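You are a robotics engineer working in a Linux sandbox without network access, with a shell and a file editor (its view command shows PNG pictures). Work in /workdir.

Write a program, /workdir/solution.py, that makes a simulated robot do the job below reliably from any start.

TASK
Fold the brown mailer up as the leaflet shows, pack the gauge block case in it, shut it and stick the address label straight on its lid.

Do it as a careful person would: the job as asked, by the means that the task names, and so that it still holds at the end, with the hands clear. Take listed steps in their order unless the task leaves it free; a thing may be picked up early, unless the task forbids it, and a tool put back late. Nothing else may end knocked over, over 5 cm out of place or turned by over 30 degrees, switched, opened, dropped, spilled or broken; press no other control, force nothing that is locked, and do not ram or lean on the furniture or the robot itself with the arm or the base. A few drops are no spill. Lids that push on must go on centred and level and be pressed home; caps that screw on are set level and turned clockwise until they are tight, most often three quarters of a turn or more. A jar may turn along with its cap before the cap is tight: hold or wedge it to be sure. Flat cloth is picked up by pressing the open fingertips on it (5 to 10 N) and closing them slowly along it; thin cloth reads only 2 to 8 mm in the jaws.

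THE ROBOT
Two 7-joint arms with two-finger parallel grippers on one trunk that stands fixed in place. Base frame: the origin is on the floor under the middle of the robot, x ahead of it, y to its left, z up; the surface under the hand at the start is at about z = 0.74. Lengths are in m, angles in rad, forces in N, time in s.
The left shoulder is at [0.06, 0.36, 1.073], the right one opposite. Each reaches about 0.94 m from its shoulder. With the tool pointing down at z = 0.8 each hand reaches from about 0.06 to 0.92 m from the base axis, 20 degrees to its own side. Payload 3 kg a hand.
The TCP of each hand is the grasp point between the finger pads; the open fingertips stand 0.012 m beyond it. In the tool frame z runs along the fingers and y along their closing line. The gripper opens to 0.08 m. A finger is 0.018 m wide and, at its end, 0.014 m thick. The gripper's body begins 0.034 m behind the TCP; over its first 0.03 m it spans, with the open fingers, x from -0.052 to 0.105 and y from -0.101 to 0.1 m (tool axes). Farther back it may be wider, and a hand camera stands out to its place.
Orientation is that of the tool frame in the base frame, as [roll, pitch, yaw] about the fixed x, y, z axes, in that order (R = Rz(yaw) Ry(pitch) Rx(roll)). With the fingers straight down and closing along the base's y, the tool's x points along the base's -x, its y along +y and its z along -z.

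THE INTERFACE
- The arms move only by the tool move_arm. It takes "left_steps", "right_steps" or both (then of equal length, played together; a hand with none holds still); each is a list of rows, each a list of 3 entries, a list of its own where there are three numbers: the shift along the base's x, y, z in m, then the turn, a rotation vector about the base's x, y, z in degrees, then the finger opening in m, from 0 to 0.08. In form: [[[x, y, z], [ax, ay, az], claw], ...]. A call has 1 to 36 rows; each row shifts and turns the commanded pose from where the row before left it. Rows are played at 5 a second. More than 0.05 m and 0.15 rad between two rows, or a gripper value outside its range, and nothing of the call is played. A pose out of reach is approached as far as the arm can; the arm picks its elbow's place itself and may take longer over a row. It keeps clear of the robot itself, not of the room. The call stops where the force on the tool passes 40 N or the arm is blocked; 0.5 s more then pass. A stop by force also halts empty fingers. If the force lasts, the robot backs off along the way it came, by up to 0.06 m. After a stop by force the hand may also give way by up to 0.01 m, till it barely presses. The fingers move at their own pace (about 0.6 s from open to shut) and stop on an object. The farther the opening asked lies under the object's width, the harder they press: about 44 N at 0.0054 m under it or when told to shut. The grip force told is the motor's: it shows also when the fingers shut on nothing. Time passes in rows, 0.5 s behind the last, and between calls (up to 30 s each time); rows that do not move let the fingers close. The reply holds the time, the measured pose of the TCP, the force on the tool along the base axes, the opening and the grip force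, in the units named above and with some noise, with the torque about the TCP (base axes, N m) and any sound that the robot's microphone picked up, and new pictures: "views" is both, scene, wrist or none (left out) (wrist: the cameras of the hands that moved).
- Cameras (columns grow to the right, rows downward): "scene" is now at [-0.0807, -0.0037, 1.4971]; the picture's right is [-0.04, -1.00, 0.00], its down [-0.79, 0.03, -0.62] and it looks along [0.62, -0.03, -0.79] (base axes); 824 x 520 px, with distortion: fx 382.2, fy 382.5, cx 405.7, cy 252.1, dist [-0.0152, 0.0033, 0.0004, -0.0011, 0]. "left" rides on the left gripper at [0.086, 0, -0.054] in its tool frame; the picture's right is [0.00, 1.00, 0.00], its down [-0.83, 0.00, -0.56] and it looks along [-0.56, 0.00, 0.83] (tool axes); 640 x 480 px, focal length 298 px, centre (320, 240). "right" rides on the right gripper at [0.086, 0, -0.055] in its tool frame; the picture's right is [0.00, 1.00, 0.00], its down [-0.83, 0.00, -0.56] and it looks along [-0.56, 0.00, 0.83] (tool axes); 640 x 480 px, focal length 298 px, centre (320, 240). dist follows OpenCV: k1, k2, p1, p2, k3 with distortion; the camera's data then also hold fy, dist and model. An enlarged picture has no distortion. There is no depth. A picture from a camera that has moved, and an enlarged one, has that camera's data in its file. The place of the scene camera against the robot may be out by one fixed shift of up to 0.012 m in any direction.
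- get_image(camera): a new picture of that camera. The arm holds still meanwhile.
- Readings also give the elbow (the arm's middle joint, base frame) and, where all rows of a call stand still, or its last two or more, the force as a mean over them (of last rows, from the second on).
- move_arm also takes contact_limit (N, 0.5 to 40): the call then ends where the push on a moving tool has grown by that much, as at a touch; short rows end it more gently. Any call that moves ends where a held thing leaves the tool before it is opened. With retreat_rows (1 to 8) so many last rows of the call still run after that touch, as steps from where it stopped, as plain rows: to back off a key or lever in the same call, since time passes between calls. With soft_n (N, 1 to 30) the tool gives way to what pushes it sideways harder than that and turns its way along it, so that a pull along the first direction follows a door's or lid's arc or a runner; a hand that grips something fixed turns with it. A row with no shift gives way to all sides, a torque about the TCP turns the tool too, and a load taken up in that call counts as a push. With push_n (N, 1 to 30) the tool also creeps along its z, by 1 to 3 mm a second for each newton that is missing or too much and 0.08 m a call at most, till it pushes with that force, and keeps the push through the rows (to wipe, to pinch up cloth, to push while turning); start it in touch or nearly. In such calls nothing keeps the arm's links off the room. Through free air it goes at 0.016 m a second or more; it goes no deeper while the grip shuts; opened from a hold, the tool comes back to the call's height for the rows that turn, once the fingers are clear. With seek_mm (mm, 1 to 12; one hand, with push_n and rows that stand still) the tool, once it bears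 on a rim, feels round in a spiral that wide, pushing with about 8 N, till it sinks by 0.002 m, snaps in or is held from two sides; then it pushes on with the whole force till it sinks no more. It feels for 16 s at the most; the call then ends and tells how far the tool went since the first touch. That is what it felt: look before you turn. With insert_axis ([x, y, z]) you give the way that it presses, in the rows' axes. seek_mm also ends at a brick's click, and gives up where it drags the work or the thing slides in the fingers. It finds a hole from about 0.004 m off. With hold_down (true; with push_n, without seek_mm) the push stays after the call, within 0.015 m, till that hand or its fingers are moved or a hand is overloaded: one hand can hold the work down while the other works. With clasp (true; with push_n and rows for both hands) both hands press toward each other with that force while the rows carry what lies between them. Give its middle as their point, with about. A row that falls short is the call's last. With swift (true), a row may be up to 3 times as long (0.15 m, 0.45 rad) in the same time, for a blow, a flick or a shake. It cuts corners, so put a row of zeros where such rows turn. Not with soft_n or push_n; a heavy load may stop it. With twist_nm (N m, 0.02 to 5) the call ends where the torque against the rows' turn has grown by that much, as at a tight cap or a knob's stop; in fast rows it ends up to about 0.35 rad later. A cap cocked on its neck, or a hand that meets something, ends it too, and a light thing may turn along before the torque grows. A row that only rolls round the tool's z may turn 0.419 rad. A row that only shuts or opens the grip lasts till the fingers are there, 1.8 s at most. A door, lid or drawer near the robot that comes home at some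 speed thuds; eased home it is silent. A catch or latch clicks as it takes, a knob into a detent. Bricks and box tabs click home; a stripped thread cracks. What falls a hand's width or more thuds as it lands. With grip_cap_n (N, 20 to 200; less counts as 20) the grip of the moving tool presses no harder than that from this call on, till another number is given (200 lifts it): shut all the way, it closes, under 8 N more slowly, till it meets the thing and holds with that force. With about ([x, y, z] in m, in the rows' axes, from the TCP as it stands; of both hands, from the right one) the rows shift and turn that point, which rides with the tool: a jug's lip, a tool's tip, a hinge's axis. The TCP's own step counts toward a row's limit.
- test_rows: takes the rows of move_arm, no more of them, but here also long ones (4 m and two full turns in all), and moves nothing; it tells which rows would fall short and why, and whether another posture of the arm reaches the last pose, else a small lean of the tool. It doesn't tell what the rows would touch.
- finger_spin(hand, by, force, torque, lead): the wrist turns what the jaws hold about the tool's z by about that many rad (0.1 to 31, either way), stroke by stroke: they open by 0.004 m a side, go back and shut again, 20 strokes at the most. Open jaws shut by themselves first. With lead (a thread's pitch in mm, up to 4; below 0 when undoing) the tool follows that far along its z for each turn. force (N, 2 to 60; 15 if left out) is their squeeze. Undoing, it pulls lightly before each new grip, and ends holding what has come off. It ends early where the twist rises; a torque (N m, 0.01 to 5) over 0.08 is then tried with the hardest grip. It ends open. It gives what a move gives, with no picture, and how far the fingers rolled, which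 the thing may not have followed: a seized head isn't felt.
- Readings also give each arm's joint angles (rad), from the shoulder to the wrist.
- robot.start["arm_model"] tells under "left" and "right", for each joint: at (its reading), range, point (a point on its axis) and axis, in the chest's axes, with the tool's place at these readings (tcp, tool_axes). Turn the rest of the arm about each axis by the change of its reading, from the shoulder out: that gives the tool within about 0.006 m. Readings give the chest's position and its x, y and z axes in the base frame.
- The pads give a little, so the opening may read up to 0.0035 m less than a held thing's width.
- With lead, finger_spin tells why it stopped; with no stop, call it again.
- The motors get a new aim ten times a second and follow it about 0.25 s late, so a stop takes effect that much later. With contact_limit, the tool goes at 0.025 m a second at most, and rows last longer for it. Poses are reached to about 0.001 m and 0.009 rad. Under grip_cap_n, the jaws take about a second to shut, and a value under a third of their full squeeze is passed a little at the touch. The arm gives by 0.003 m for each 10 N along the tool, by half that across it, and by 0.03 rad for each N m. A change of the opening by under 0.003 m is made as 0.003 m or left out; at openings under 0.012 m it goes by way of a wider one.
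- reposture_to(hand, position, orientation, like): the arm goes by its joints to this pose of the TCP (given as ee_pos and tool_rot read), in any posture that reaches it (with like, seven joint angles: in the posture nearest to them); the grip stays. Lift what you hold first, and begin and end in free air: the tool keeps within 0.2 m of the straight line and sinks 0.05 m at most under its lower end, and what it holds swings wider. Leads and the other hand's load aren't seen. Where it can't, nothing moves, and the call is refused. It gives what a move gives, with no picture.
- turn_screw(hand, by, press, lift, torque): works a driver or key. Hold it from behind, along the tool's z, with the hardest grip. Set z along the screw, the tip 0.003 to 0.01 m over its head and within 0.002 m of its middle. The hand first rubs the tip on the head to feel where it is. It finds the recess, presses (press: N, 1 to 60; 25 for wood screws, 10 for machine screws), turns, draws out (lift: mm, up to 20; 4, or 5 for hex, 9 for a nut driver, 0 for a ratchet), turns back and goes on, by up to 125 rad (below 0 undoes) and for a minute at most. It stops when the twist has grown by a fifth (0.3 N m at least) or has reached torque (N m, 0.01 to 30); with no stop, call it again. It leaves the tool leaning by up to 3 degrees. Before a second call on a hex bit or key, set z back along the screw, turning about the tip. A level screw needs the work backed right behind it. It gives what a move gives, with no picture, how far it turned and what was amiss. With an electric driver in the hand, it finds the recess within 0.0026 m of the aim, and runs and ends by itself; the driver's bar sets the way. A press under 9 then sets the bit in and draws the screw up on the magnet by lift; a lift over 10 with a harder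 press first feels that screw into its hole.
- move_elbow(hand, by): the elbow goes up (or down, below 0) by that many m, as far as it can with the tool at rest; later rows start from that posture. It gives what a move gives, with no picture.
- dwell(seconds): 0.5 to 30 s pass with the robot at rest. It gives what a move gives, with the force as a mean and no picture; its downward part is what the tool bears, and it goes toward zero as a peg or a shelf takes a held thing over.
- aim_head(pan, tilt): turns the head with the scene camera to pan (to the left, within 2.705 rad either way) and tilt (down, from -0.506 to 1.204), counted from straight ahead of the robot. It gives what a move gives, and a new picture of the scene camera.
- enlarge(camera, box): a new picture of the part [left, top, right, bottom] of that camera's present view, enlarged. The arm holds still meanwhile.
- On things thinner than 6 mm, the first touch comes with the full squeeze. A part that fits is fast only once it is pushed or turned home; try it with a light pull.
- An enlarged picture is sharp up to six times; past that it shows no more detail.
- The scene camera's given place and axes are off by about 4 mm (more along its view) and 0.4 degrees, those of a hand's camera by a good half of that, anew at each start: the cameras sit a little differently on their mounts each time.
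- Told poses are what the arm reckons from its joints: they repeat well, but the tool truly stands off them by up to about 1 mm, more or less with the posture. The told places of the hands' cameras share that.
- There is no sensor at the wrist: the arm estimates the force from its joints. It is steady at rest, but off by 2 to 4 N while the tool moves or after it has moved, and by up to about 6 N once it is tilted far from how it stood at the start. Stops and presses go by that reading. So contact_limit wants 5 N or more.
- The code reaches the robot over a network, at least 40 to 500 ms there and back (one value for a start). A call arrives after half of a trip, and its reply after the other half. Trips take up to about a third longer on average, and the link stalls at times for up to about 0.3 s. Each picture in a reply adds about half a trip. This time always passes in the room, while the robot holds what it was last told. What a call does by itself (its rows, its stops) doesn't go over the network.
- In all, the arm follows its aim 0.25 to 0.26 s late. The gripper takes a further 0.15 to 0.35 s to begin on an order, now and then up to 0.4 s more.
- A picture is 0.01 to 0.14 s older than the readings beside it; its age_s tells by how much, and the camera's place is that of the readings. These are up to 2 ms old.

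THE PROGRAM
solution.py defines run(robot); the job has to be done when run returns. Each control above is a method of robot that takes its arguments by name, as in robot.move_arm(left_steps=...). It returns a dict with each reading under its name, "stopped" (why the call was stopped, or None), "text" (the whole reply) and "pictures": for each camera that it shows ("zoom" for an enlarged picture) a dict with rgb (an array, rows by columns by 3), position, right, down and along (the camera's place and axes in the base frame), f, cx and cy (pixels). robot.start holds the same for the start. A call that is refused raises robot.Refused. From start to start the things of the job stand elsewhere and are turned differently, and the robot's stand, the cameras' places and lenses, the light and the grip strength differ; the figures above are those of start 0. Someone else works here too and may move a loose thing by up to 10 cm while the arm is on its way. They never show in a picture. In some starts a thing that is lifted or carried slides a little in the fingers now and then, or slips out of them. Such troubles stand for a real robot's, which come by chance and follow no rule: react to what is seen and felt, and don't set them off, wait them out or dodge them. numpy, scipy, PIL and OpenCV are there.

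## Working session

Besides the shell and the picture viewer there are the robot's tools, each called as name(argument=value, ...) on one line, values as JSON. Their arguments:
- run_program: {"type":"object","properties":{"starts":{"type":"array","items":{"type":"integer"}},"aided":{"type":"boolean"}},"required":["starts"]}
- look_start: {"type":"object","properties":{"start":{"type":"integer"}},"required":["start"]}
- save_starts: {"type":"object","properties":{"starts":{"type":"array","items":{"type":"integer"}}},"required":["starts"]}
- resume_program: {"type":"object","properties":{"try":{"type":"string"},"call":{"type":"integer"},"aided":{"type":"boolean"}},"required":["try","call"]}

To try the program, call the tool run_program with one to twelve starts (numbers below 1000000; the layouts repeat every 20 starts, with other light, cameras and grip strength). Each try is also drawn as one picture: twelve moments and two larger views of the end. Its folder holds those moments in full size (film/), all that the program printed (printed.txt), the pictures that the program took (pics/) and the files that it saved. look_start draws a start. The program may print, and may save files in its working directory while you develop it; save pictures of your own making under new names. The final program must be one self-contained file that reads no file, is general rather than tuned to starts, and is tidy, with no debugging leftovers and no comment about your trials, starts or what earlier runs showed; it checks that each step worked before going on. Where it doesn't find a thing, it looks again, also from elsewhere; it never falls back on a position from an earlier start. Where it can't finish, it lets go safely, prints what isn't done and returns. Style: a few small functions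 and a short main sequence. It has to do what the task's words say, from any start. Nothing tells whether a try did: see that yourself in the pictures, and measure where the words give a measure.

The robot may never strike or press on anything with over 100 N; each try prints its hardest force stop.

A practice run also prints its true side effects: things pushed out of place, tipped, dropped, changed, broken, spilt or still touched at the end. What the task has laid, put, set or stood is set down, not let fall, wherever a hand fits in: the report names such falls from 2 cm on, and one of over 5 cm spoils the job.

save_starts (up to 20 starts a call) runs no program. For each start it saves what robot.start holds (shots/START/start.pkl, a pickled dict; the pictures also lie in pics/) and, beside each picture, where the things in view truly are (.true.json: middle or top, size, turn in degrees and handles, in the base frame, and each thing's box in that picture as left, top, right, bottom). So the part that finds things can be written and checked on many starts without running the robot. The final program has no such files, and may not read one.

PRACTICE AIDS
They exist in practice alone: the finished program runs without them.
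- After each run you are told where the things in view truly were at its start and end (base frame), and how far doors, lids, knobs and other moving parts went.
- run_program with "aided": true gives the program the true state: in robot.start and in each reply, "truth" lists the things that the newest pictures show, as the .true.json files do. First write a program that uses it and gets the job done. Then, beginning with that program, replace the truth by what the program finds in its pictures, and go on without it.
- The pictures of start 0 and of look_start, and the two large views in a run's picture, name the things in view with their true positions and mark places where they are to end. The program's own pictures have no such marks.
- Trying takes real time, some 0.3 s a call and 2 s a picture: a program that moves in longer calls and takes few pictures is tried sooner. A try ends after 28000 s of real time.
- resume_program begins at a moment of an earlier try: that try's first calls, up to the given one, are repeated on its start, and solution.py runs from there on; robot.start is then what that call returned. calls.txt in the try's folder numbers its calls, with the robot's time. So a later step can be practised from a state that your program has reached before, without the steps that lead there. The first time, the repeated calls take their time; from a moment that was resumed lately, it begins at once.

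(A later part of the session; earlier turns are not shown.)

```bash
cd /workdir; cat src/35_room.py src/40_fold.py src/45_job.py
```

```text
class Room:
    """The table's front edge and how high things stand on it."""

    CELL, CORNER, SIZE = 5, np.array([0, -750]), (200, 280)

    def __init__(self, scene, known):
        """The heights leave out the known slabs."""
        self.edge, self.slant = self.front_edge(scene)
        things = (scene.light < -0.85) | (scene.card + scene.maroon > 0.6)
        things &= cv2.dilate(scene.cover(map(scene.project, known)), np.ones((9, 9))) == 0
        things = cv2.morphologyEx(np.float32(things), cv2.MORPH_OPEN, np.ones((2, 2)))
        things = cv2.morphologyEx(things, cv2.MORPH_CLOSE, np.ones((int(scene.picture["f"] / 9),) * 2))
        cells = grid(*map(np.arange, self.SIZE)) * self.CELL + self.CORNER
        standing, heights = self.behind_edge(cells) > 25, np.zeros(len(cells))
        for z in range(0, 260, 10):
            standing &= sample(things, scene.project(np.c_[cells, np.full(len(cells), z)])) > 0.5
            heights += 10 * standing
        self.heights = heights.reshape(self.SIZE)

    @staticmethod
    def front_edge(scene):
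        """The farthest straight line at which the light steps up: its x at y = 0, and its change with y."""
        xs, ys, slants = np.arange(150.0, 520, 2), sweep(-500, 200, 8), sweep(-0.15, 0.15, 0.01)
        spots = grid(xs, slants, ys)
        light = sample(scene.light, scene.project(np.c_[spots[:, 0] + spots[:, 1] * spots[:, 2], spots[:, 2], 0 * spots[:, 0]]))
        light = light.reshape(len(xs), len(slants), len(ys))
        rise = np.percentile(light[4:] - light[:-4], 40, axis=2)
        lines = np.flatnonzero(rise.max(1) > 0.06)
        if not len(lines):
            raise Trouble("the table's edge is not to be seen")
        rise[:max(lines[-1] - 5, 0)] = 0
        row, column = np.unravel_index(rise.argmax(), rise.shape)
        return xs[row + 2], slants[column]

    def behind_edge(self, points):
        return points[..., 0] - self.edge - self.slant * points[..., 1]

    def clearance(self, slabs):
        """A function telling how far points, placed by rows of (x, y, yaw), stay from the things and these slabs."""
        heights = np.float32(self.heights)
        for points in slabs:
            points = points.reshape(-1, 3)
            corners = np.int32(np.round((points[:, 1::-1] - self.CORNER[::-1]) / self.CELL))
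            heights = np.maximum(heights, cv2.fillConvexPoly(0 * heights, cv2.convexHull(corners), points[:, 2].max()))
        levels = np.array([cv2.distanceTransform(np.uint8(heights <= z), cv2.DIST_L2, 3).clip(0, 20) -
                           cv2.distanceTransform(np.uint8(heights > z), cv2.DIST_L2, 3) for z in range(0, 280, 10)])

        def measure(points, places):
            places = np.array(places, float)[..., None, :]
            spots = (points[:, 0] + 1j * points[:, 1]) * np.exp(1j * np.radians(places[..., 2]))
            row, column = (np.int32(np.round((part + places[..., k] - self.CORNER[k]) / self.CELL)).clip(0, self.SIZE[k] - 1)
                           for k, part in enumerate((spots.real, spots.imag)))
            return self.CELL * levels[np.int32((points[:, 2] - 5) // 10).clip(0, len(levels) - 1), row, column].min(-1)

        return measure


def underside(parts):
    """A thinned-out cloud of the lowest points of these convex parts."""
    parts = [part.reshape(-1, 3) for part in parts]
    points = np.concatenate([(share * part[:, None] + (1 - share) * part).reshape(-1, 3)
                             for part in parts for share in (0, 0.17, 0.33, 0.5)])
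    points = points[np.argsort(points[:, 2])]
    return points[np.unique(np.round(points[:, :2] / 9), axis=0, return_index=True)[1]]


def hand_parts(poses):
    return [pose.R.apply(hull) + pose.p for pose in poses for hull in hand_hulls(pose.opening or 0)]


# ---------------------------------------------------------------- hand poses on the mailer

def holding(x, y, R, opening, z=CARD):
    """The lowest edge of the fingertips on this spot."""
    return tip_at((x, y, z), R, opening, (-FINGER_WIDTH / 2 * np.sign(np.round(R.as_matrix()[2, 0], 2)), 0))


def on_flap(side):
    return holding(side * 160, 0, tool(mirror(side, 0), mirror(side, 0), 27), 60)


def arc(hinge, radius, angle):
    """Distance from the mailer's middle and height of a spot on a panel hinged to the floor."""
    return hinge + radius * np.cos(np.radians(angle)), CARD / 2 + radius * np.sin(np.radians(angle))


def at_front(distance, z, x):
    """The shut fingers' face toward the front wall."""
    return tip_at((x, -distance, z), tool(180), 0, (0, FINGER_THICKNESS))


def at_side(side, distance, z):
    """The inner of the open fingers with its face toward a side wall."""
    return tip_at((side * distance, -24, z), tool(270), 48, (0, side * (FINGER_THICKNESS + 24)))


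def on_front(side, angle):
    """The open fingers astride the front wall, the hand leaning out to its side."""
    stand = turn("x", 90 - angle)
    return Pose(stand.apply([side * 52, 0, 36]) + [0, -52.5, CARD / 2], stand * tool(mirror(side, 0), mirror(side, 0), 28), 30)


def rocked(pose, angle):
    """A pose on the mailer when that is rocked back by this angle."""
    hinge = np.array([0, 52.5, CARD / 2])
    return Pose(hinge + turn("x", -angle).apply(pose.p - hinge), turn("x", -angle) * pose.R, pose.opening)


def under_lid(angle):
    """The fingers' sides under the far edge of the lid, which rises with the back wall."""
    y, z = arc(52.5, 194.5, angle)
    pose = tip_at((10, y + 1, z), tool(90, 90, np.interp(angle, [30, 90], [0, 35])), 60, (-9.5, 0))
    return pose.backed(-np.interp(angle, [12, 20, 60, 98], [30, 30, 22, 18]))


def behind_back(angle, radius):
    y, z = arc(52.5, radius, angle)
    normal = turn("x", angle).apply(-UP)
    spot = np.array([np.interp(radius, [40, 170], [-15, 10]), y, z]) + CARD / 2 * normal
    return against(spot, normal, tool(90, 90, 35), 60).moved(z=-np.interp(angle, [110, 130, 156], [0, 1, 5]))


def outside_flap(side, hinge, end, angle, radius, z):
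    """A spot on the outer face of an ear or wing that swings in from the front (end -1) or back, and its normal."""
    cos, sin = heading(angle)[:2]
    normal = np.array([side * sin, end * cos, 0])
    return np.array([side * (hinge[0] + radius * cos), end * (hinge[1] - radius * sin), z]) + CARD / 2 * normal, normal


def at_ear(side, end, angle):
    """A finger on the outer face of an ear of the front (end -1) or back wall."""
    if end < 0:
        R = tool(mirror(side, 280), mirror(side, np.interp(angle, [-45, 30], [290, 340])), 20)
        return against(*outside_flap(side, (85, 52.5), end, angle, 37, 14), R)
    camera = mirror(side, np.interp(angle, [-30, 0, 45, 90, 130], [355, 330, 300, 285, 270]))
    return against(*outside_flap(side, (85, 52.5), end, angle, 34, 26), tool(camera, camera, 28), 80, side, 10)


def over_liner(side, angle):
    """The inner finger on the liner of an upright side wall, which has rolled in by this angle."""
    cos, sin = heading(angle)[:2]
    normal, rim = np.array([side * cos, 0, sin]), heading(min(angle, 90))
    radius = np.interp(angle, [15, 30, 60, 90, 115], [35, 34, 31, 35, 36])
    spot = np.array([side * (88 - 6.7 * rim[1] - radius * sin), -24, 50.7 + 6.7 * rim[0] + radius * cos])
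    return against(spot + CARD / 2 * normal, normal, tool(270), 48, side)


def behind_side(side, angle, opening=80, lean=28):
    """The tip of the outer finger on the outer face of a side wall."""
    x, z = arc(88, 42, angle)
    return tip_at((side * (x + CARD / 2), -24, z), tool(270, mirror(side, 0), lean), opening, (0, -side * opening / 2))


def astride_side(side, z, opening, twist=0):
    return Pose(np.array([side * 85.3, -24, z]), tool(270 - side * twist), opening)


def at_wing(side, angle):
    camera = mirror(side, np.interp(angle, [30, 150], [360, 335]))
    return against(*outside_flap(side, (77, 53.5), 1, angle, 33, 116), tool(camera, camera, 35), 0, 0, 12)


def on_tuck(side, y):
    return Pose(np.array([side * 10, y, 174.0]), tool(mirror(side, 0), mirror(side, 0), 28), 35)


def outside_lid(lid, radius, tuck=None):
    """A spot on the outer face of the lid, or of its tuck flap, and its normal."""
    spot, swing = np.array([0, 52.5, 50.2]), turn("x", lid)
    if tuck is not None:
        spot, swing = spot + swing.apply([0, 0, 101.7]), turn("x", lid + tuck)
    return spot + swing.apply([0, CARD / 2, radius]), swing.apply([0, 1, 0])


def over_tuck(angle):
    """The fingertips pressing on the tuck flap's edge, so that it keels over."""
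    spot, normal = outside_lid(4 * min(angle / 20, 1), 43.5, angle)
    pose = tip_at(spot - CARD / 2 * normal + [10, 0, 0], tool(270, 270, np.interp(angle, [50, 128], [0, 42])))
    return pose.backed(np.interp(angle, [0, 70], [0.5, 1.4]) - np.interp(angle, [0, 15, 50, 90], [4, 6, 4, 1.5]))


def behind_lid(angle, gap=0):
    spot, normal = outside_lid(angle, np.interp(angle, [0, 40], [60, 50]))
    return tip_at(spot + gap * normal, tool(90, 90, np.interp(angle, [0, 45], [36, 14])), 50, (-9, 0))


def before_tuck(lid, angle, gap=0):
    spot, normal = outside_lid(lid, 34, angle)
    return tip_at(spot + gap * normal, tool(270, 270, 28), 40, (np.interp(lid + angle, [108, 128], [9, -9]), 0))


# ---------------------------------------------------------------- keeping track of things

ANYWHERE = grid(sweep(220, 900, 12), sweep(-500, 450, 12))
Thing = namedtuple("Thing", "name slabs marks contrast")
GAUGE_CASE = Thing("gauge block case", [CASE], [
    ("maroon", grid([-58, -46, 46, 58], [-17, 0, 17], [24])),
    ("yellow", grid([-26, -13, 0, 13, 26], [-9, 9], [24]))], lambda view: view.light)
WAITING_LABEL = Thing("address label", [LABEL], [
    ("white", grid([-25, 25], [-33, -16, 0, 16, 33], [FEEDER_TOP])),
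    ("dark", np.r_[grid([-48, -38, 38, 48], [0, 20, 40], [FEEDER_TOP]), grid([-40, 0, 40], [48, 68, 88], [FEEDER_TOP])])],
    lambda view: -view.light)
STUCK_LABEL = Thing("address label", [LABEL + [0, 0, LID_TOP - FEEDER_TOP]], [
    ("white", grid([-25, 25], [-33, -16, 0, 16, 33], [LID_TOP])),
    ("card", grid([-38, 38], [-30, 0, 30], [LID_TOP]))], lambda view: view.warm)


def find(thing, views, places=ANYWHERE, yaws=np.arange(-180, 180, 7.5), slack=1):
    """Where the thing stands; its colours are sought in the first view, its edges in all."""
    place, _ = search(views[:1], thing.marks, places, yaws)
    place, score = search(views[:1], thing.marks, place[:2] + grid(*[sweep(-15, 15, 3)] * 2), place[2] + sweep(-8, 8, 2))
    place, share = match(views, partial(placed, views, thing.slabs), place, [10, 10, 8], (8 * slack, 6, 3), thing.contrast)
    if score < 0.7 or share < 0.3 / slack:
        raise Trouble(f"the {thing.name} is not to be seen")
    return Frame(*place)


def find_near(thing, views, place, reach=24):
    return find(thing, views, place[:2] + grid(*[sweep(-reach, reach, 6)] * 2), place[2] + sweep(-20, 20, 5))


class Job:
    """What is known of the table, the mailer, the case and the label."""

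    def __init__(self, robot):
        self.link = Link(robot)
        self.hands = self.link.hands
        self.errors = {camera: np.zeros(6) for camera in ("scene", *HANDS.values())}
        self.folds = dict.fromkeys(PANELS, 0.0)
        self.box = self.case = self.label = self.room = self.scene = self.lay_label = None
        self.shunned, self.doubted = [], {}

    def shape(self):
        return mailer_shape(self.folds)

    def mailer(self):
        return Thing("mailer", list(self.shape().values()), card_marks(self.folds), lambda view: view.pale)

    def prepare(self, paths, out=0):
        make_room(self, list(paths.items()))
        for hand in set(self.hands.values()) - set(paths):
            hand.park()
        for hand, path in paths.items():
            hand.prepare(self.box, path, out)
        hand, path = next(iter(paths.items()))
        self.approach(hand, path[0])

    def approach(self, hand, pose):
        """Brings the hand near this pose and makes sure that the mailer still stands where it stood."""
        hand.descend(pose.raised(min(pose.p[2] + 40, HOVER)))
        self.confirm(self.view(hand.name))

    def confirm(self, view):
        if outline_match(view, map(self.box.point, self.shape().values())) < 0.6:
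            self.doubt("mailer", self.box)

    def recognise(self, thing, frame, hand):
        """Makes sure with this hand's camera that a small thing still stands where it was found."""
        views = [self.view(hand.name)]
        place, share = match(views, partial(placed, views, thing.slabs), frame.place, [3, 3, 2], (10, 6, 3), thing.contrast)
        if share < 0.3 or np.abs((place - frame.place) / [7, 7, 4]).max() > 1:
            self.doubt(thing.name, frame)

    def doubt(self, name, frame):
        """Takes a thing for moved, unless it was doubted at this very place before and found there again."""
        if np.abs(frame.origin - self.doubted.get(name, np.inf)).max() > 3:
            self.doubted[name] = frame.origin
            raise Trouble(f"the {name} seems to have been moved")

    def view(self, camera):
        view = View(camera, self.link.call("get_image", camera=camera)["pictures"][camera], self.errors)
        parts = [part for hand in self.hands.values() for part in hand_parts([hand.measured()])[:2 if hand.name == camera else 6]]
        if camera != "scene":
            ahead = [part for part in parts if ((part - view.eye) @ view.axes[2]).min() > 20]
            view.hidden = cv2.dilate(view.cover(map(view.project, ahead)), np.ones((15, 15)))
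        return view

    def zoom(self, centre, radius):
        """The scene camera's enlarged picture of a ball round this centre."""
        size = np.array(self.scene.light.shape[::-1])
        half = size / size[1] * min(self.scene.picture["f"] * radius / np.linalg.norm(centre - self.scene.eye), size[1] / 2)
        middle = np.clip(self.scene.project(centre), half, size - half)
        reply = self.link.call("enlarge", camera="scene", box=np.r_[middle - half, middle + half].astype(int).tolist())
        return View("scene", reply["pictures"]["zoom"], self.errors)

    def stand_back(self):
        for hand in self.hands.values():
            hand.rise()
        for hand in self.hands.values():
            hand.park()

    def watch(self, hand):
        x, y, _ = self.box.point([0, 30, 0])
        hand.park(max(x, 400), y - 200 * hand.side)

    def views(self):
        for hand in self.hands.values():
            hand.rise()
        for hand in self.hands.values():
            self.watch(hand)
        return [self.zoom(self.box.point([0, 40, 50]), 220), *map(self.view, HANDS.values())]

    def survey(self, pan, tilt):
        """Finds everything, and measures on the flat blank how the cameras truly sit."""
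        self.stand_back()
        self.link.call("aim_head", pan=pan, tilt=tilt)
        self.scene = self.view("scene")
        self.box = find(self.mailer(), [self.scene])
        middle = self.box.point([0, 50, 0])
        views = [self.zoom(middle, 220)]
        for side, hand in self.hands.items():
            for camera in (180, -90 * side, -10 * side):
                hand.prepare(Frame(), [Pose(middle + 90 * heading(camera) + 320 * UP, tool(camera), 80)])
                views.append(self.view(hand.name))
            hand.park()
        self.calibrate(views)
        self.case, self.label = self.locate(GAUGE_CASE), self.locate(WAITING_LABEL)
        self.room = Room(self.scene, [*map(self.box.point, self.mailer().slabs), *self.loose()])

    def calibrate(self, views):
        slabs, cameras = self.mailer().slabs, list(self.errors)

        def predict(values):
            errors = dict(zip(cameras, values[3:].reshape(-1, 6)))
            return [[view.project(Frame(*values[:3]).point(s), errors[view.camera]) for s in slabs] for view in views]

        guess = np.r_[self.box.place, np.zeros(18)]
        spread = np.r_[20, 20, 5, np.repeat([8, 0.4, 2, 0.25, 2, 0.25], 3)]
        values, share = match(views, predict, guess, spread, (24, 12, 6, 3))
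        if share < 0.7:
            raise Trouble("the pictures of the blank do not agree")
        self.box = Frame(*values[:3])
        self.errors.update(zip(cameras, values[3:].reshape(-1, 6)))

    def locate(self, thing):
        """Finds a small thing in an enlarged view of the scene camera, or else with the hands' cameras."""
        self.stand_back()
        self.scene = self.view("scene")
        rough, _ = search([self.scene], thing.marks, ANYWHERE, np.arange(-180, 180, 10))
        with suppress(Trouble):
            return find_near(thing, [self.zoom(np.r_[rough[:2], thing.slabs[0][0, 1, 2]], 170)], rough)
        for x, hand in product((450, 620), self.hands.values()):
            with suppress(Trouble):
                self.stand_back()
                hand.park(x, -330 * hand.side)
                return find(thing, [self.view(hand.name)])
        raise Trouble(f"the {thing.name} is not to be seen")

    def loose(self):
        return [self.case.point(CASE), self.label.point(FEEDER), self.label.point(LABEL * [1.4, 1.3, 1])]

    def follow(self, folds):
        """Has the hands at work on the mailer, which now has these folds, go by where it has slid to."""
        views, slabs = list(map(self.view, HANDS.values())), list(mailer_shape({**self.folds, **folds}).values())
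        place, _ = climb(lambda p: agreement(views, p, {**self.folds, **folds}), self.box.place, [3, 3, 2], 2)
        place, share = match(views, partial(placed, views, slabs), place, [3, 3, 2], (8, 4))
        if share > 0.35:
            self.box = Frame(*place)
            for hand in self.hands.values():
                hand.frame = self.box

    def look(self, expected={}):
        """Measures the mailer's place and folds; seeks it all over the table if it is not where it was."""
        for _ in range(4):
            place, folds, share = fit_mailer(self.views(), self.box.place, self.folds, expected)
            if share > 0.55 and np.linalg.norm(place - self.box.place) < 50:
                self.box, self.folds = Frame(*place), folds
                return
            if share < 0.55:
                self.stand_back()
                swing = 180 if self.folds["front"] < 15 else 60
                place, _ = search([self.view("scene")], card_marks(self.folds), ANYWHERE, self.box.yaw + sweep(-swing, swing, 7.5))
            self.box = Frame(*place)
        raise Trouble("the mailer is not to be seen in the shape it should have")
```

```bash
cd /workdir; cat src/50_steps.py src/55_place.py
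```

```text
# ---------------------------------------------------------------- folding

SETTING_TIME = 6


def raise_front(job):
    """The left hand lifts the front wall by friction on its edge while the right one holds the blank."""
    holder, hand = job.hands[RIGHT], job.hands[LEFT]
    hold, start = holding(45, 56, tool(0, 0, 27), 80), at_front(106, 0, -24)
    lift = [at_front(*np.add(arc(52.5, np.interp(a, [25, 45, 90], [44, 45, 46]), a), (0, 0.45)), -24) for a in sweep(4, 92, 4)]
    job.prepare({holder: [hold], hand: [start, *lift]}, out=40)
    holder.press(hold, 25, (0, -8))
    table = hand.feel_table(start)
    hand.go(at_front(106, table + 1.3, -24), at_front(101, table + 1.3, -24), at_front(96.5, table + 2, -24), step=1)
    hand.go(*lift)
    hand.go(*lift[-3:-10:-2], at_front(95, 36, -24), at_front(100, 60, -24), step=8)


def crease_front(job, top=156):
    holder, hand = job.hands[RIGHT], job.hands[LEFT]
    hold = holding(55, 88, tool(0, 0, 27), 80)
    push = [at_front(*arc(52.5, 38, a), -30) for a in sweep(job.folds["front"], top, 4)]
    start = push[0].moved(y=-16)
    job.prepare({holder: [hold], hand: [start, *push]}, out=40)
    holder.press(hold, 20, (0, -3))
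    hand.descend(start)
    hand.go(*push, step=10)
    job.link.wait(SETTING_TIME)
    hand.go(*[at_front(*arc(52.5, 38, a), -30) for a in sweep(top - 4, 72, 8)], at_front(70, 80, -30), step=10)


def crack_back(job):
    """Tips the floor up against the held back wall, so that wall and lid stay off the table."""
    holder, hand = job.hands[RIGHT], job.hands[LEFT]
    hold, grip = holding(62, 74, tool(90, 60, 14), 0), on_front(LEFT, job.folds["front"])
    first, tipped = rocked(grip, job.folds["floor"]), partial(rocked, grip.moved(z=-1).opened(0))
    job.prepare({hand: [first.backed(60), first, tipped(0), tipped(42)], holder: [hold]}, out=40)
    hand.pinch(first, 1)
    hand.go(tipped(0), step=4)
    holder.press(hold, 22)
    hand.go(*map(tipped, sweep(2, 42, 2)))
    job.link.wait(4)
    hand.go(*map(tipped, sweep(39, 24, 3)))
    holder.go(hold.moved(18, 26, 45), hold.moved(48, 96, 125), step=20)
    hand.go(*map(tipped, sweep(21, 0, 3)))
    hand.let_go(1.5)


def crease_back(job, top=154):
    holder, hand = job.hands[LEFT], job.hands[RIGHT]
    lift = [under_lid(a) for a in sweep(job.folds["back"] - 6, 98, 3)]
    slide = [behind_back(100, r) for r in sweep(172, 38, 8)]
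    push = [behind_back(a, 38) for a in sweep(103, top, 3)]
    job.prepare({holder: [on_flap(LEFT)], hand: [lift[0].moved(y=4), *lift, *slide, *push]})
    holder.press(on_flap(LEFT), 20)
    hand.descend(lift[0].moved(y=4))
    hand.go(*lift, *slide, *push)
    job.link.wait(SETTING_TIME)
    hand.go(*[behind_back(a, 38) for a in sweep(top - 4, 75, 5)])
    hand.go(hand.here._replace(p=np.array([-15, 120, 55])), hand.here._replace(p=np.array([0, 150, 230])), step=15)


def overbend(hand, pose_at, start, top, rest):
    """Folds a flap well past square, lets the crease set and eases off."""
    hand.reach(pose_at(start))
    hand.go(*map(pose_at, sweep(start, top, 6)[1:]))
    hand.link.wait(SETTING_TIME)
    hand.go(*map(pose_at, sweep(top - 8, rest, 8)))


def fold_ear(job, side, end):
    holder, hand, pose_at = job.hands[-side], job.hands[side], partial(at_ear, side, end)
    start, top = -32 if end > 0 else -48, 154
    job.prepare({holder: [on_flap(-side)], hand: [pose_at(start).backed(60), *map(pose_at, sweep(start, top, 6))]})
    holder.press(on_flap(-side), 20)
    overbend(hand, pose_at, start, top, 80)
    hand.go(hand.here.moved(z=70), step=20)


def roll_side(job, side):
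    """Curls the liner, raises the side wall round the ears, rolls the liner over them and seats its tabs."""
    holder, hand, at = job.hands[-side], job.hands[side], partial(at_side, side)
    wall, rim, liner = (job.folds[f"{hand.name} {part}"] for part in ("wall", "rim", "liner"))
    grip, curled = on_front(-side, job.folds["front"]), rim + liner > 70
    if curled:
        roll = [behind_side(side, a) for a in sweep(max(wall - 22, 15), 91, 4)]
        roll += [behind_side(side, 91, w) for w in sweep(80, 48, 8)] + [behind_side(side, 91, 48, a) for a in sweep(28, 0, 2)]
        first = roll[0].backed(60)
    else:
        roll = [at(*arc(88, np.interp(a, [54, 110], [83, 76]), a)) for a in sweep(58, 110, 4)]
        roll += [over_liner(side, a) for a in sweep(60, 115, 5)]
        first = at(200, 0)
    close = [astride_side(side, np.interp(w, [24, 48], [36, roll[-1].p[2]]), w).moved(x=side * (4.7 - w / 2))
             for w in sweep(44, 24, 4) for _ in range(3)]
    job.prepare({holder: [grip.backed(60), grip], hand: [first, *roll, *close]}, out=40)
    holder.pinch(grip, 2)
    if curled:
        hand.reach(roll[0])
    else:
        lift_side(hand)
    job.link.clicks = 0
    hand.go(*roll)
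    hand.go(*close, yielding=True)
    seat_tabs(hand)
    holder.let_go(1.5)


def lift_side(hand):
    """Curls the liner up by friction on its edge, gets a finger under it and lifts the whole flap."""
    at = partial(at_side, hand.side)
    curl = [at(*np.add(arc(141, 49, a), (0, 0.45))) for a in sweep(4, 72, 4)]
    uncurl = [at(*arc(141, np.interp(a, [24, 68], [60, 50]), a)) for a in sweep(64, 24, 8)]
    lift = [at(*np.add(arc(88, np.interp(a, [18, 40], [101, 97]), a), (1, -17))) for a in (*sweep(20, 40, 2), *sweep(44, 60, 4))]
    table = hand.feel_table(at(200, 0))
    hand.go(at(200, table + 1.3), at(195, table + 1.3), at(190.5, table + 1.9), step=1)
    hand.go(*curl, *uncurl, at(198, 14))
    hand.go(at(188, 14), *lift[:11], step=4)
    hand.go(*lift[11:])


def seat_tabs(hand):
    """Squeezes the rolled wall and presses its rim down with the palm until both tabs click into the floor."""
    at, go, link = partial(astride_side, hand.side), partial(hand.go, yielding=True), hand.link
    go(at(24, 24), *[at(24, 16)] * 3, *[at(24, 10)] * 3, step=3)
    free = hand.force()[2]
    for push in (24, 26, 28, 30, 30, 30):
        with suppress(Trouble):
            z = 17
            for _ in range(4):
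                go(at(z, 10), step=1)
                missing = push - (hand.force()[2] - free)
                if missing < 2 or link.clicks >= 2:
                    break
                z -= min(0.25 * missing, 4)
            if link.clicks >= 2:
                break
            go(*[at(z, 0)] * 5, grip_cap_n=20)
            go(*[at(z, 0, twist) for twist in (2, 4, 2, 0, -2, -4, -2, 0)])
            go(at(z - 0.4, 0, 1), at(z - 0.6, 13, 1), at(z - 0.8, 13, 0.5), at(z - 1, 13), at(z - 0.5, 13), at(z, 13))
    go(at(24, 13), step=3, grip_cap_n=200)
    go(*[at(24, 20 if link.clicks >= 2 else 60)] * 3)
    go(hand.here.raised(90), step=15)


def fold_wing(job, side, top=162):
    holder, hand = job.hands[-side], job.hands[side]
    grip = on_tuck(-side, job.shape()["tuck"][..., 1].mean())
    path = [at_wing(side, a) for a in sweep(-24, top, 12)]
    job.prepare({holder: [grip.backed(60), grip], hand: [path[0].backed(60), *path]}, out=70)
    holder.pinch(grip, 2.5)
    overbend(hand, partial(at_wing, side), -24, top, 78)
    hand.go(hand.here.backed(60), hand.here.backed(60).moved(side * 100, 0, 100), step=20)
    holder.let_go(1.5)
    holder.go(holder.here.moved(-side * 100, 0, 30))


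def fold_tuck(job, top=108):
    hand = job.hands[RIGHT]
    path = [over_tuck(a) for a in (*sweep(0, 39, 3), *sweep(43, top, 4))]
    job.prepare({hand: [path[0].backed(60), *path]})
    hand.reach(path[0].backed(8))
    hand.go(path[0], step=2)
    hand.go(*path)
    job.link.wait(SETTING_TIME)
    hand.go(*map(over_tuck, sweep(top - 8, 64, 8)))


def shut_lid(job, peak=119):
    """The left hand swings the lid down while the right one keeps the tuck flap behind the front wall."""
    (hand, guide), lid, tuck = job.hands.values(), max(job.folds["lid"], 0), job.folds["tuck"]
    home = [behind_lid(a) for a in sweep(76, 97, 1)]
    if lid > 62 and tuck > 85:
        job.prepare({hand: [behind_lid(lid, 8).backed(60), *home]})
        hand.reach(behind_lid(lid, 8))
    else:
        lid = min(lid, 53)
        angles = sweep(lid + 3, 75, 1.5)
        swing, first = [behind_lid(a) for a in angles], before_tuck(lid + 2, tuck + 3, 5)
        tucking = [before_tuck(min(a - 2, 65), np.interp(a, [45, 58], [110, peak])) for a in angles]
        job.prepare({hand: [behind_lid(lid, 5).backed(60), *swing, *home], guide: [first.backed(60), *tucking]})
        hand.reach(behind_lid(lid, 5))
        guide.reach(first)
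        job.link.play({hand: swing[:1], guide: [before_tuck(lid + 2, a) for a in sweep(tuck + 3, 110, 4)]})
        split = max(np.searchsorted(angles, 52), 1)
        job.link.play({hand: swing[:split], guide: tucking[:split]})
        job.follow({"lid": angles[split - 1] - 1.5, "tuck": 106})
        job.link.play({hand: swing[split:], guide: tucking[split:]})
        guide.go(guide.here.moved(0, -30, 20), step=10)
    hand.go(*home)
    job.link.wait(SETTING_TIME)
    hand.go(*map(behind_lid, sweep(95, 70, 3)))
# ---------------------------------------------------------------- making room

def thinned(path, count=12):
    return [path[int(round(i))] for i in np.linspace(0, len(path) - 1, min(count, len(path)))]


def handiness(hand, path, clearance):
    """How easily the hand follows a path in the base frame and how clear of things it stays (1 is ample)."""
    path = thinned(path)
    gap = clearance(underside(hand_parts(path)), [0, 0, 0])
    return min(hand.postures([Frame().place], [path[0].raised(HOVER), *path], 1)[1][0], 1, 0.3 + gap / 35)


def handiest(options, clearance):
    """The best of these (hand, path), and its handiness."""
    merits = [handiness(*option, clearance) for option in options]
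    return *options[np.argmax(merits)], max(merits)


def route(job, points, goal):
    """Frames by which the mailer, with these points, gets to the goal without brushing anything or tipping off."""
    first, last = job.box.place, goal.copy()
    last[2] = first[2] + (last[2] - first[2] + 180) % 360 - 180
    spots = (first[:2] + last[:2]) / 2 + grid(sweep(-120, 120, 20), sweep(-140, 140, 20))
    routes = np.array([[first, [*spot, np.interp(early, [0, 1], [first[2], end])],
                        [*spot, np.interp(late, [0, 1], [first[2], end])], [*last[:2], end]]
                       for spot in spots for early, late in ((0, 0), (0, 0.5), (0, 1), (0.5, 0.5), (0.5, 1), (1, 1))
                       for end in (last[2], last[2] - 360 * np.sign(last[2] - first[2])) if abs(end - first[2]) < 225])
    legs, clearance, gaps = np.diff(routes, axis=1), job.room.clearance(job.loose()), []
    for share in sweep(0.07, 1, 0.07):
        places = routes[:, :3] + share * legs
        middles = places[..., :2] + 50 * np.moveaxis(heading(places[..., 2] + 90)[:2], 0, -1)
        footing = np.minimum(job.room.behind_edge(places), job.room.behind_edge(middles)) - 35
        gaps.append(np.minimum(clearance(points, places), 2 * footing))
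    cost = (np.minimum(np.concatenate(gaps, 1) - 25, 0) ** 2).mean(1) + np.linalg.norm(legs, axis=2).sum(1) / 10
    best = routes[cost.argmin()]
    return [Frame(*a + share * (b - a)) for a, b in zip(best, best[1:]) if np.any(a != b)
            for share in sweep(0, 1, 1 / np.max(np.abs(b - a) / [8, 8, 2.5]))[1:]]


def in_nook(nook, camera, gap=0):
    """The shut fingers at table level in an inner corner of the flat blank's outline."""
    half = np.abs(tool(camera).apply([FINGER_WIDTH / 2, FINGER_THICKNESS, 0])[:2])
    return tip_at((*nook + np.sign(nook) * (half + gap), 0), tool(camera))


def cage(job, frames):
    """The best paths for two hands that hold the flat blank by opposite corners through these frames, and their merit."""
    clearance, best = job.room.clearance(job.loose()), (None, -np.inf)
    for far, side, order in product(((134.3, 54.3), (73, 197.8)), HANDS, (1, -1)):
        nooks = np.array([(-134.3, -54.3), far])[::order] * [side, 1]
        if min(frame.R.apply([*nooks[0] - nooks[1], 0])[1] for frame in frames) < 60:
            continue
        picks = [handiest([(hand, [frames[0].pose(in_nook(nook, camera, 8)),
                                   *[frame.pose(in_nook(nook, camera, 1)) for frame in frames],
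                                   frames[-1].pose(in_nook(nook, camera, 5))]) for camera in (0, 90, 180, 270)], clearance)
                 for hand, nook in zip(job.hands.values(), nooks)]
        best = max(best, ({hand: path for hand, path, _ in picks}, min(pick[2] for pick in picks)), key=lambda pair: pair[1])
    return best


def slide_blank(job, frames):
    """Slides the flat blank along as many of these frames as the hands can manage in one go."""
    for swing in (95, 65, 40, 20):
        frames = [frame for frame in frames if abs(frame.yaw - job.box.yaw) < swing]
        paths, merit = cage(job, [job.box, *frames])
        if merit > 0.45:
            break
    for hand, path in paths.items():
        hand.prepare(Frame(), thinned(path))
    job.approach(hand, path[0])
    for hand, path in paths.items():
        table = max(hand.feel_table(path[0]), 0)
        paths[hand] = [pose.moved(z=table + 1.2) for pose in path]
        hand.go(paths[hand][0], step=1)
    job.link.play({hand: path[1:2] for hand, path in paths.items()}, 2)
    job.link.play({hand: path[1:] for hand, path in paths.items()})
    job.box = frames[-1]


CARRYING_TRAY = Pose(np.array([-35, -53, 40.0]), tool(180, 0, 20), 30)


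def carry_tray(job, frames):
    """The left hand takes the mailer along by its front wall."""
    hand, grip = job.hands[LEFT], rocked(CARRYING_TRAY, job.folds["floor"])
    grip = job.box.pose(grip.moved(y=-40 * heading(job.folds["front"])[0]))
    path = [frame.pose(CARRYING_TRAY.moved(z=6).opened(0)) for frame in (job.box, *frames)]
    job.hands[RIGHT].park()
    hand.prepare(Frame(), [grip, *thinned(path)])
    job.approach(hand, grip.backed(60))
    hand.pinch(grip, 0)
    hand.go(*path, step=15)
    hand.go(hand.here.moved(z=-5.5), step=2)
    hand.let_go(0)
    job.box = frames[-1]


def better_site(job, paths, keep_off):
    """A place for the mailer where these (hand, path) are easier and clearer of things, if that is called for."""
    points = underside([part for _, path in paths for part in hand_parts(thinned(path, 40))] + job.mailer().slabs)
    paths = [(hand, thinned(path)) for hand, path in paths]
    room, tray_room = job.room.clearance(job.loose()), job.room.clearance(keep_off)

    def ease(places):
        return np.min([hand.postures(places, [path[0].raised(HOVER), *path], 1)[1] for hand, path in paths], 0).clip(-1, 1)

    def merit(places, ease):
        gap = np.minimum(room(points, places), tray_room(underside(job.mailer().slabs), places))
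        askew = np.abs((places[:, 2] + 270) % 360 - 180)
        novelty = [np.abs((places - place) / [50, 50, 16]).max(1) - 0.5 for place in job.shunned]
        return np.min([ease, 0.3 + np.minimum(gap, 25) / 35, (job.room.behind_edge(places) - 45) / 30, (38 - askew) / 20, *novelty], 0)

    def sites(fineness):
        return grid(job.room.edge + np.linspace(65, 305, 5 * fineness), np.linspace(-240, 160, 5 * fineness),
                    np.linspace(-114, -66, 3 * fineness))

    here = job.box.place[None]
    now = merit(here, ease(here))[0]
    if now > 0.55:
        return None
    places = sites(5)
    bother = np.abs(places - [*here[0, :2], -90]) @ [3e-4, 3e-4, 2e-3]
    likely = np.argsort(bother - merit(places, ndimage.zoom(ease(sites(1)).reshape(5, 5, 3), 5, order=1).ravel()))[:120:4]
    places, merits = places[likely], merit(places[likely], ease(places[likely]))
    best = np.argmax(merits - bother[likely])
    return places[best] if merits[best] > now + 0.12 else None


def make_room(job, paths, keep_off=()):
    """Moves the mailer to where these hand paths have room, if it can be moved as it is."""
    flat, tray = max(job.folds.values()) < 15, 60 < job.folds["front"] < 110 and job.folds["lid"] < 15
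    for _ in range(6):
        goal = better_site(job, paths, keep_off) if flat or tray else None
        if goal is None:
            return
        points = underside(job.mailer().slabs + ([] if flat else hand_parts([CARRYING_TRAY])))
        (slide_blank if flat else carry_tray)(job, route(job, points, goal))
        job.look()
```

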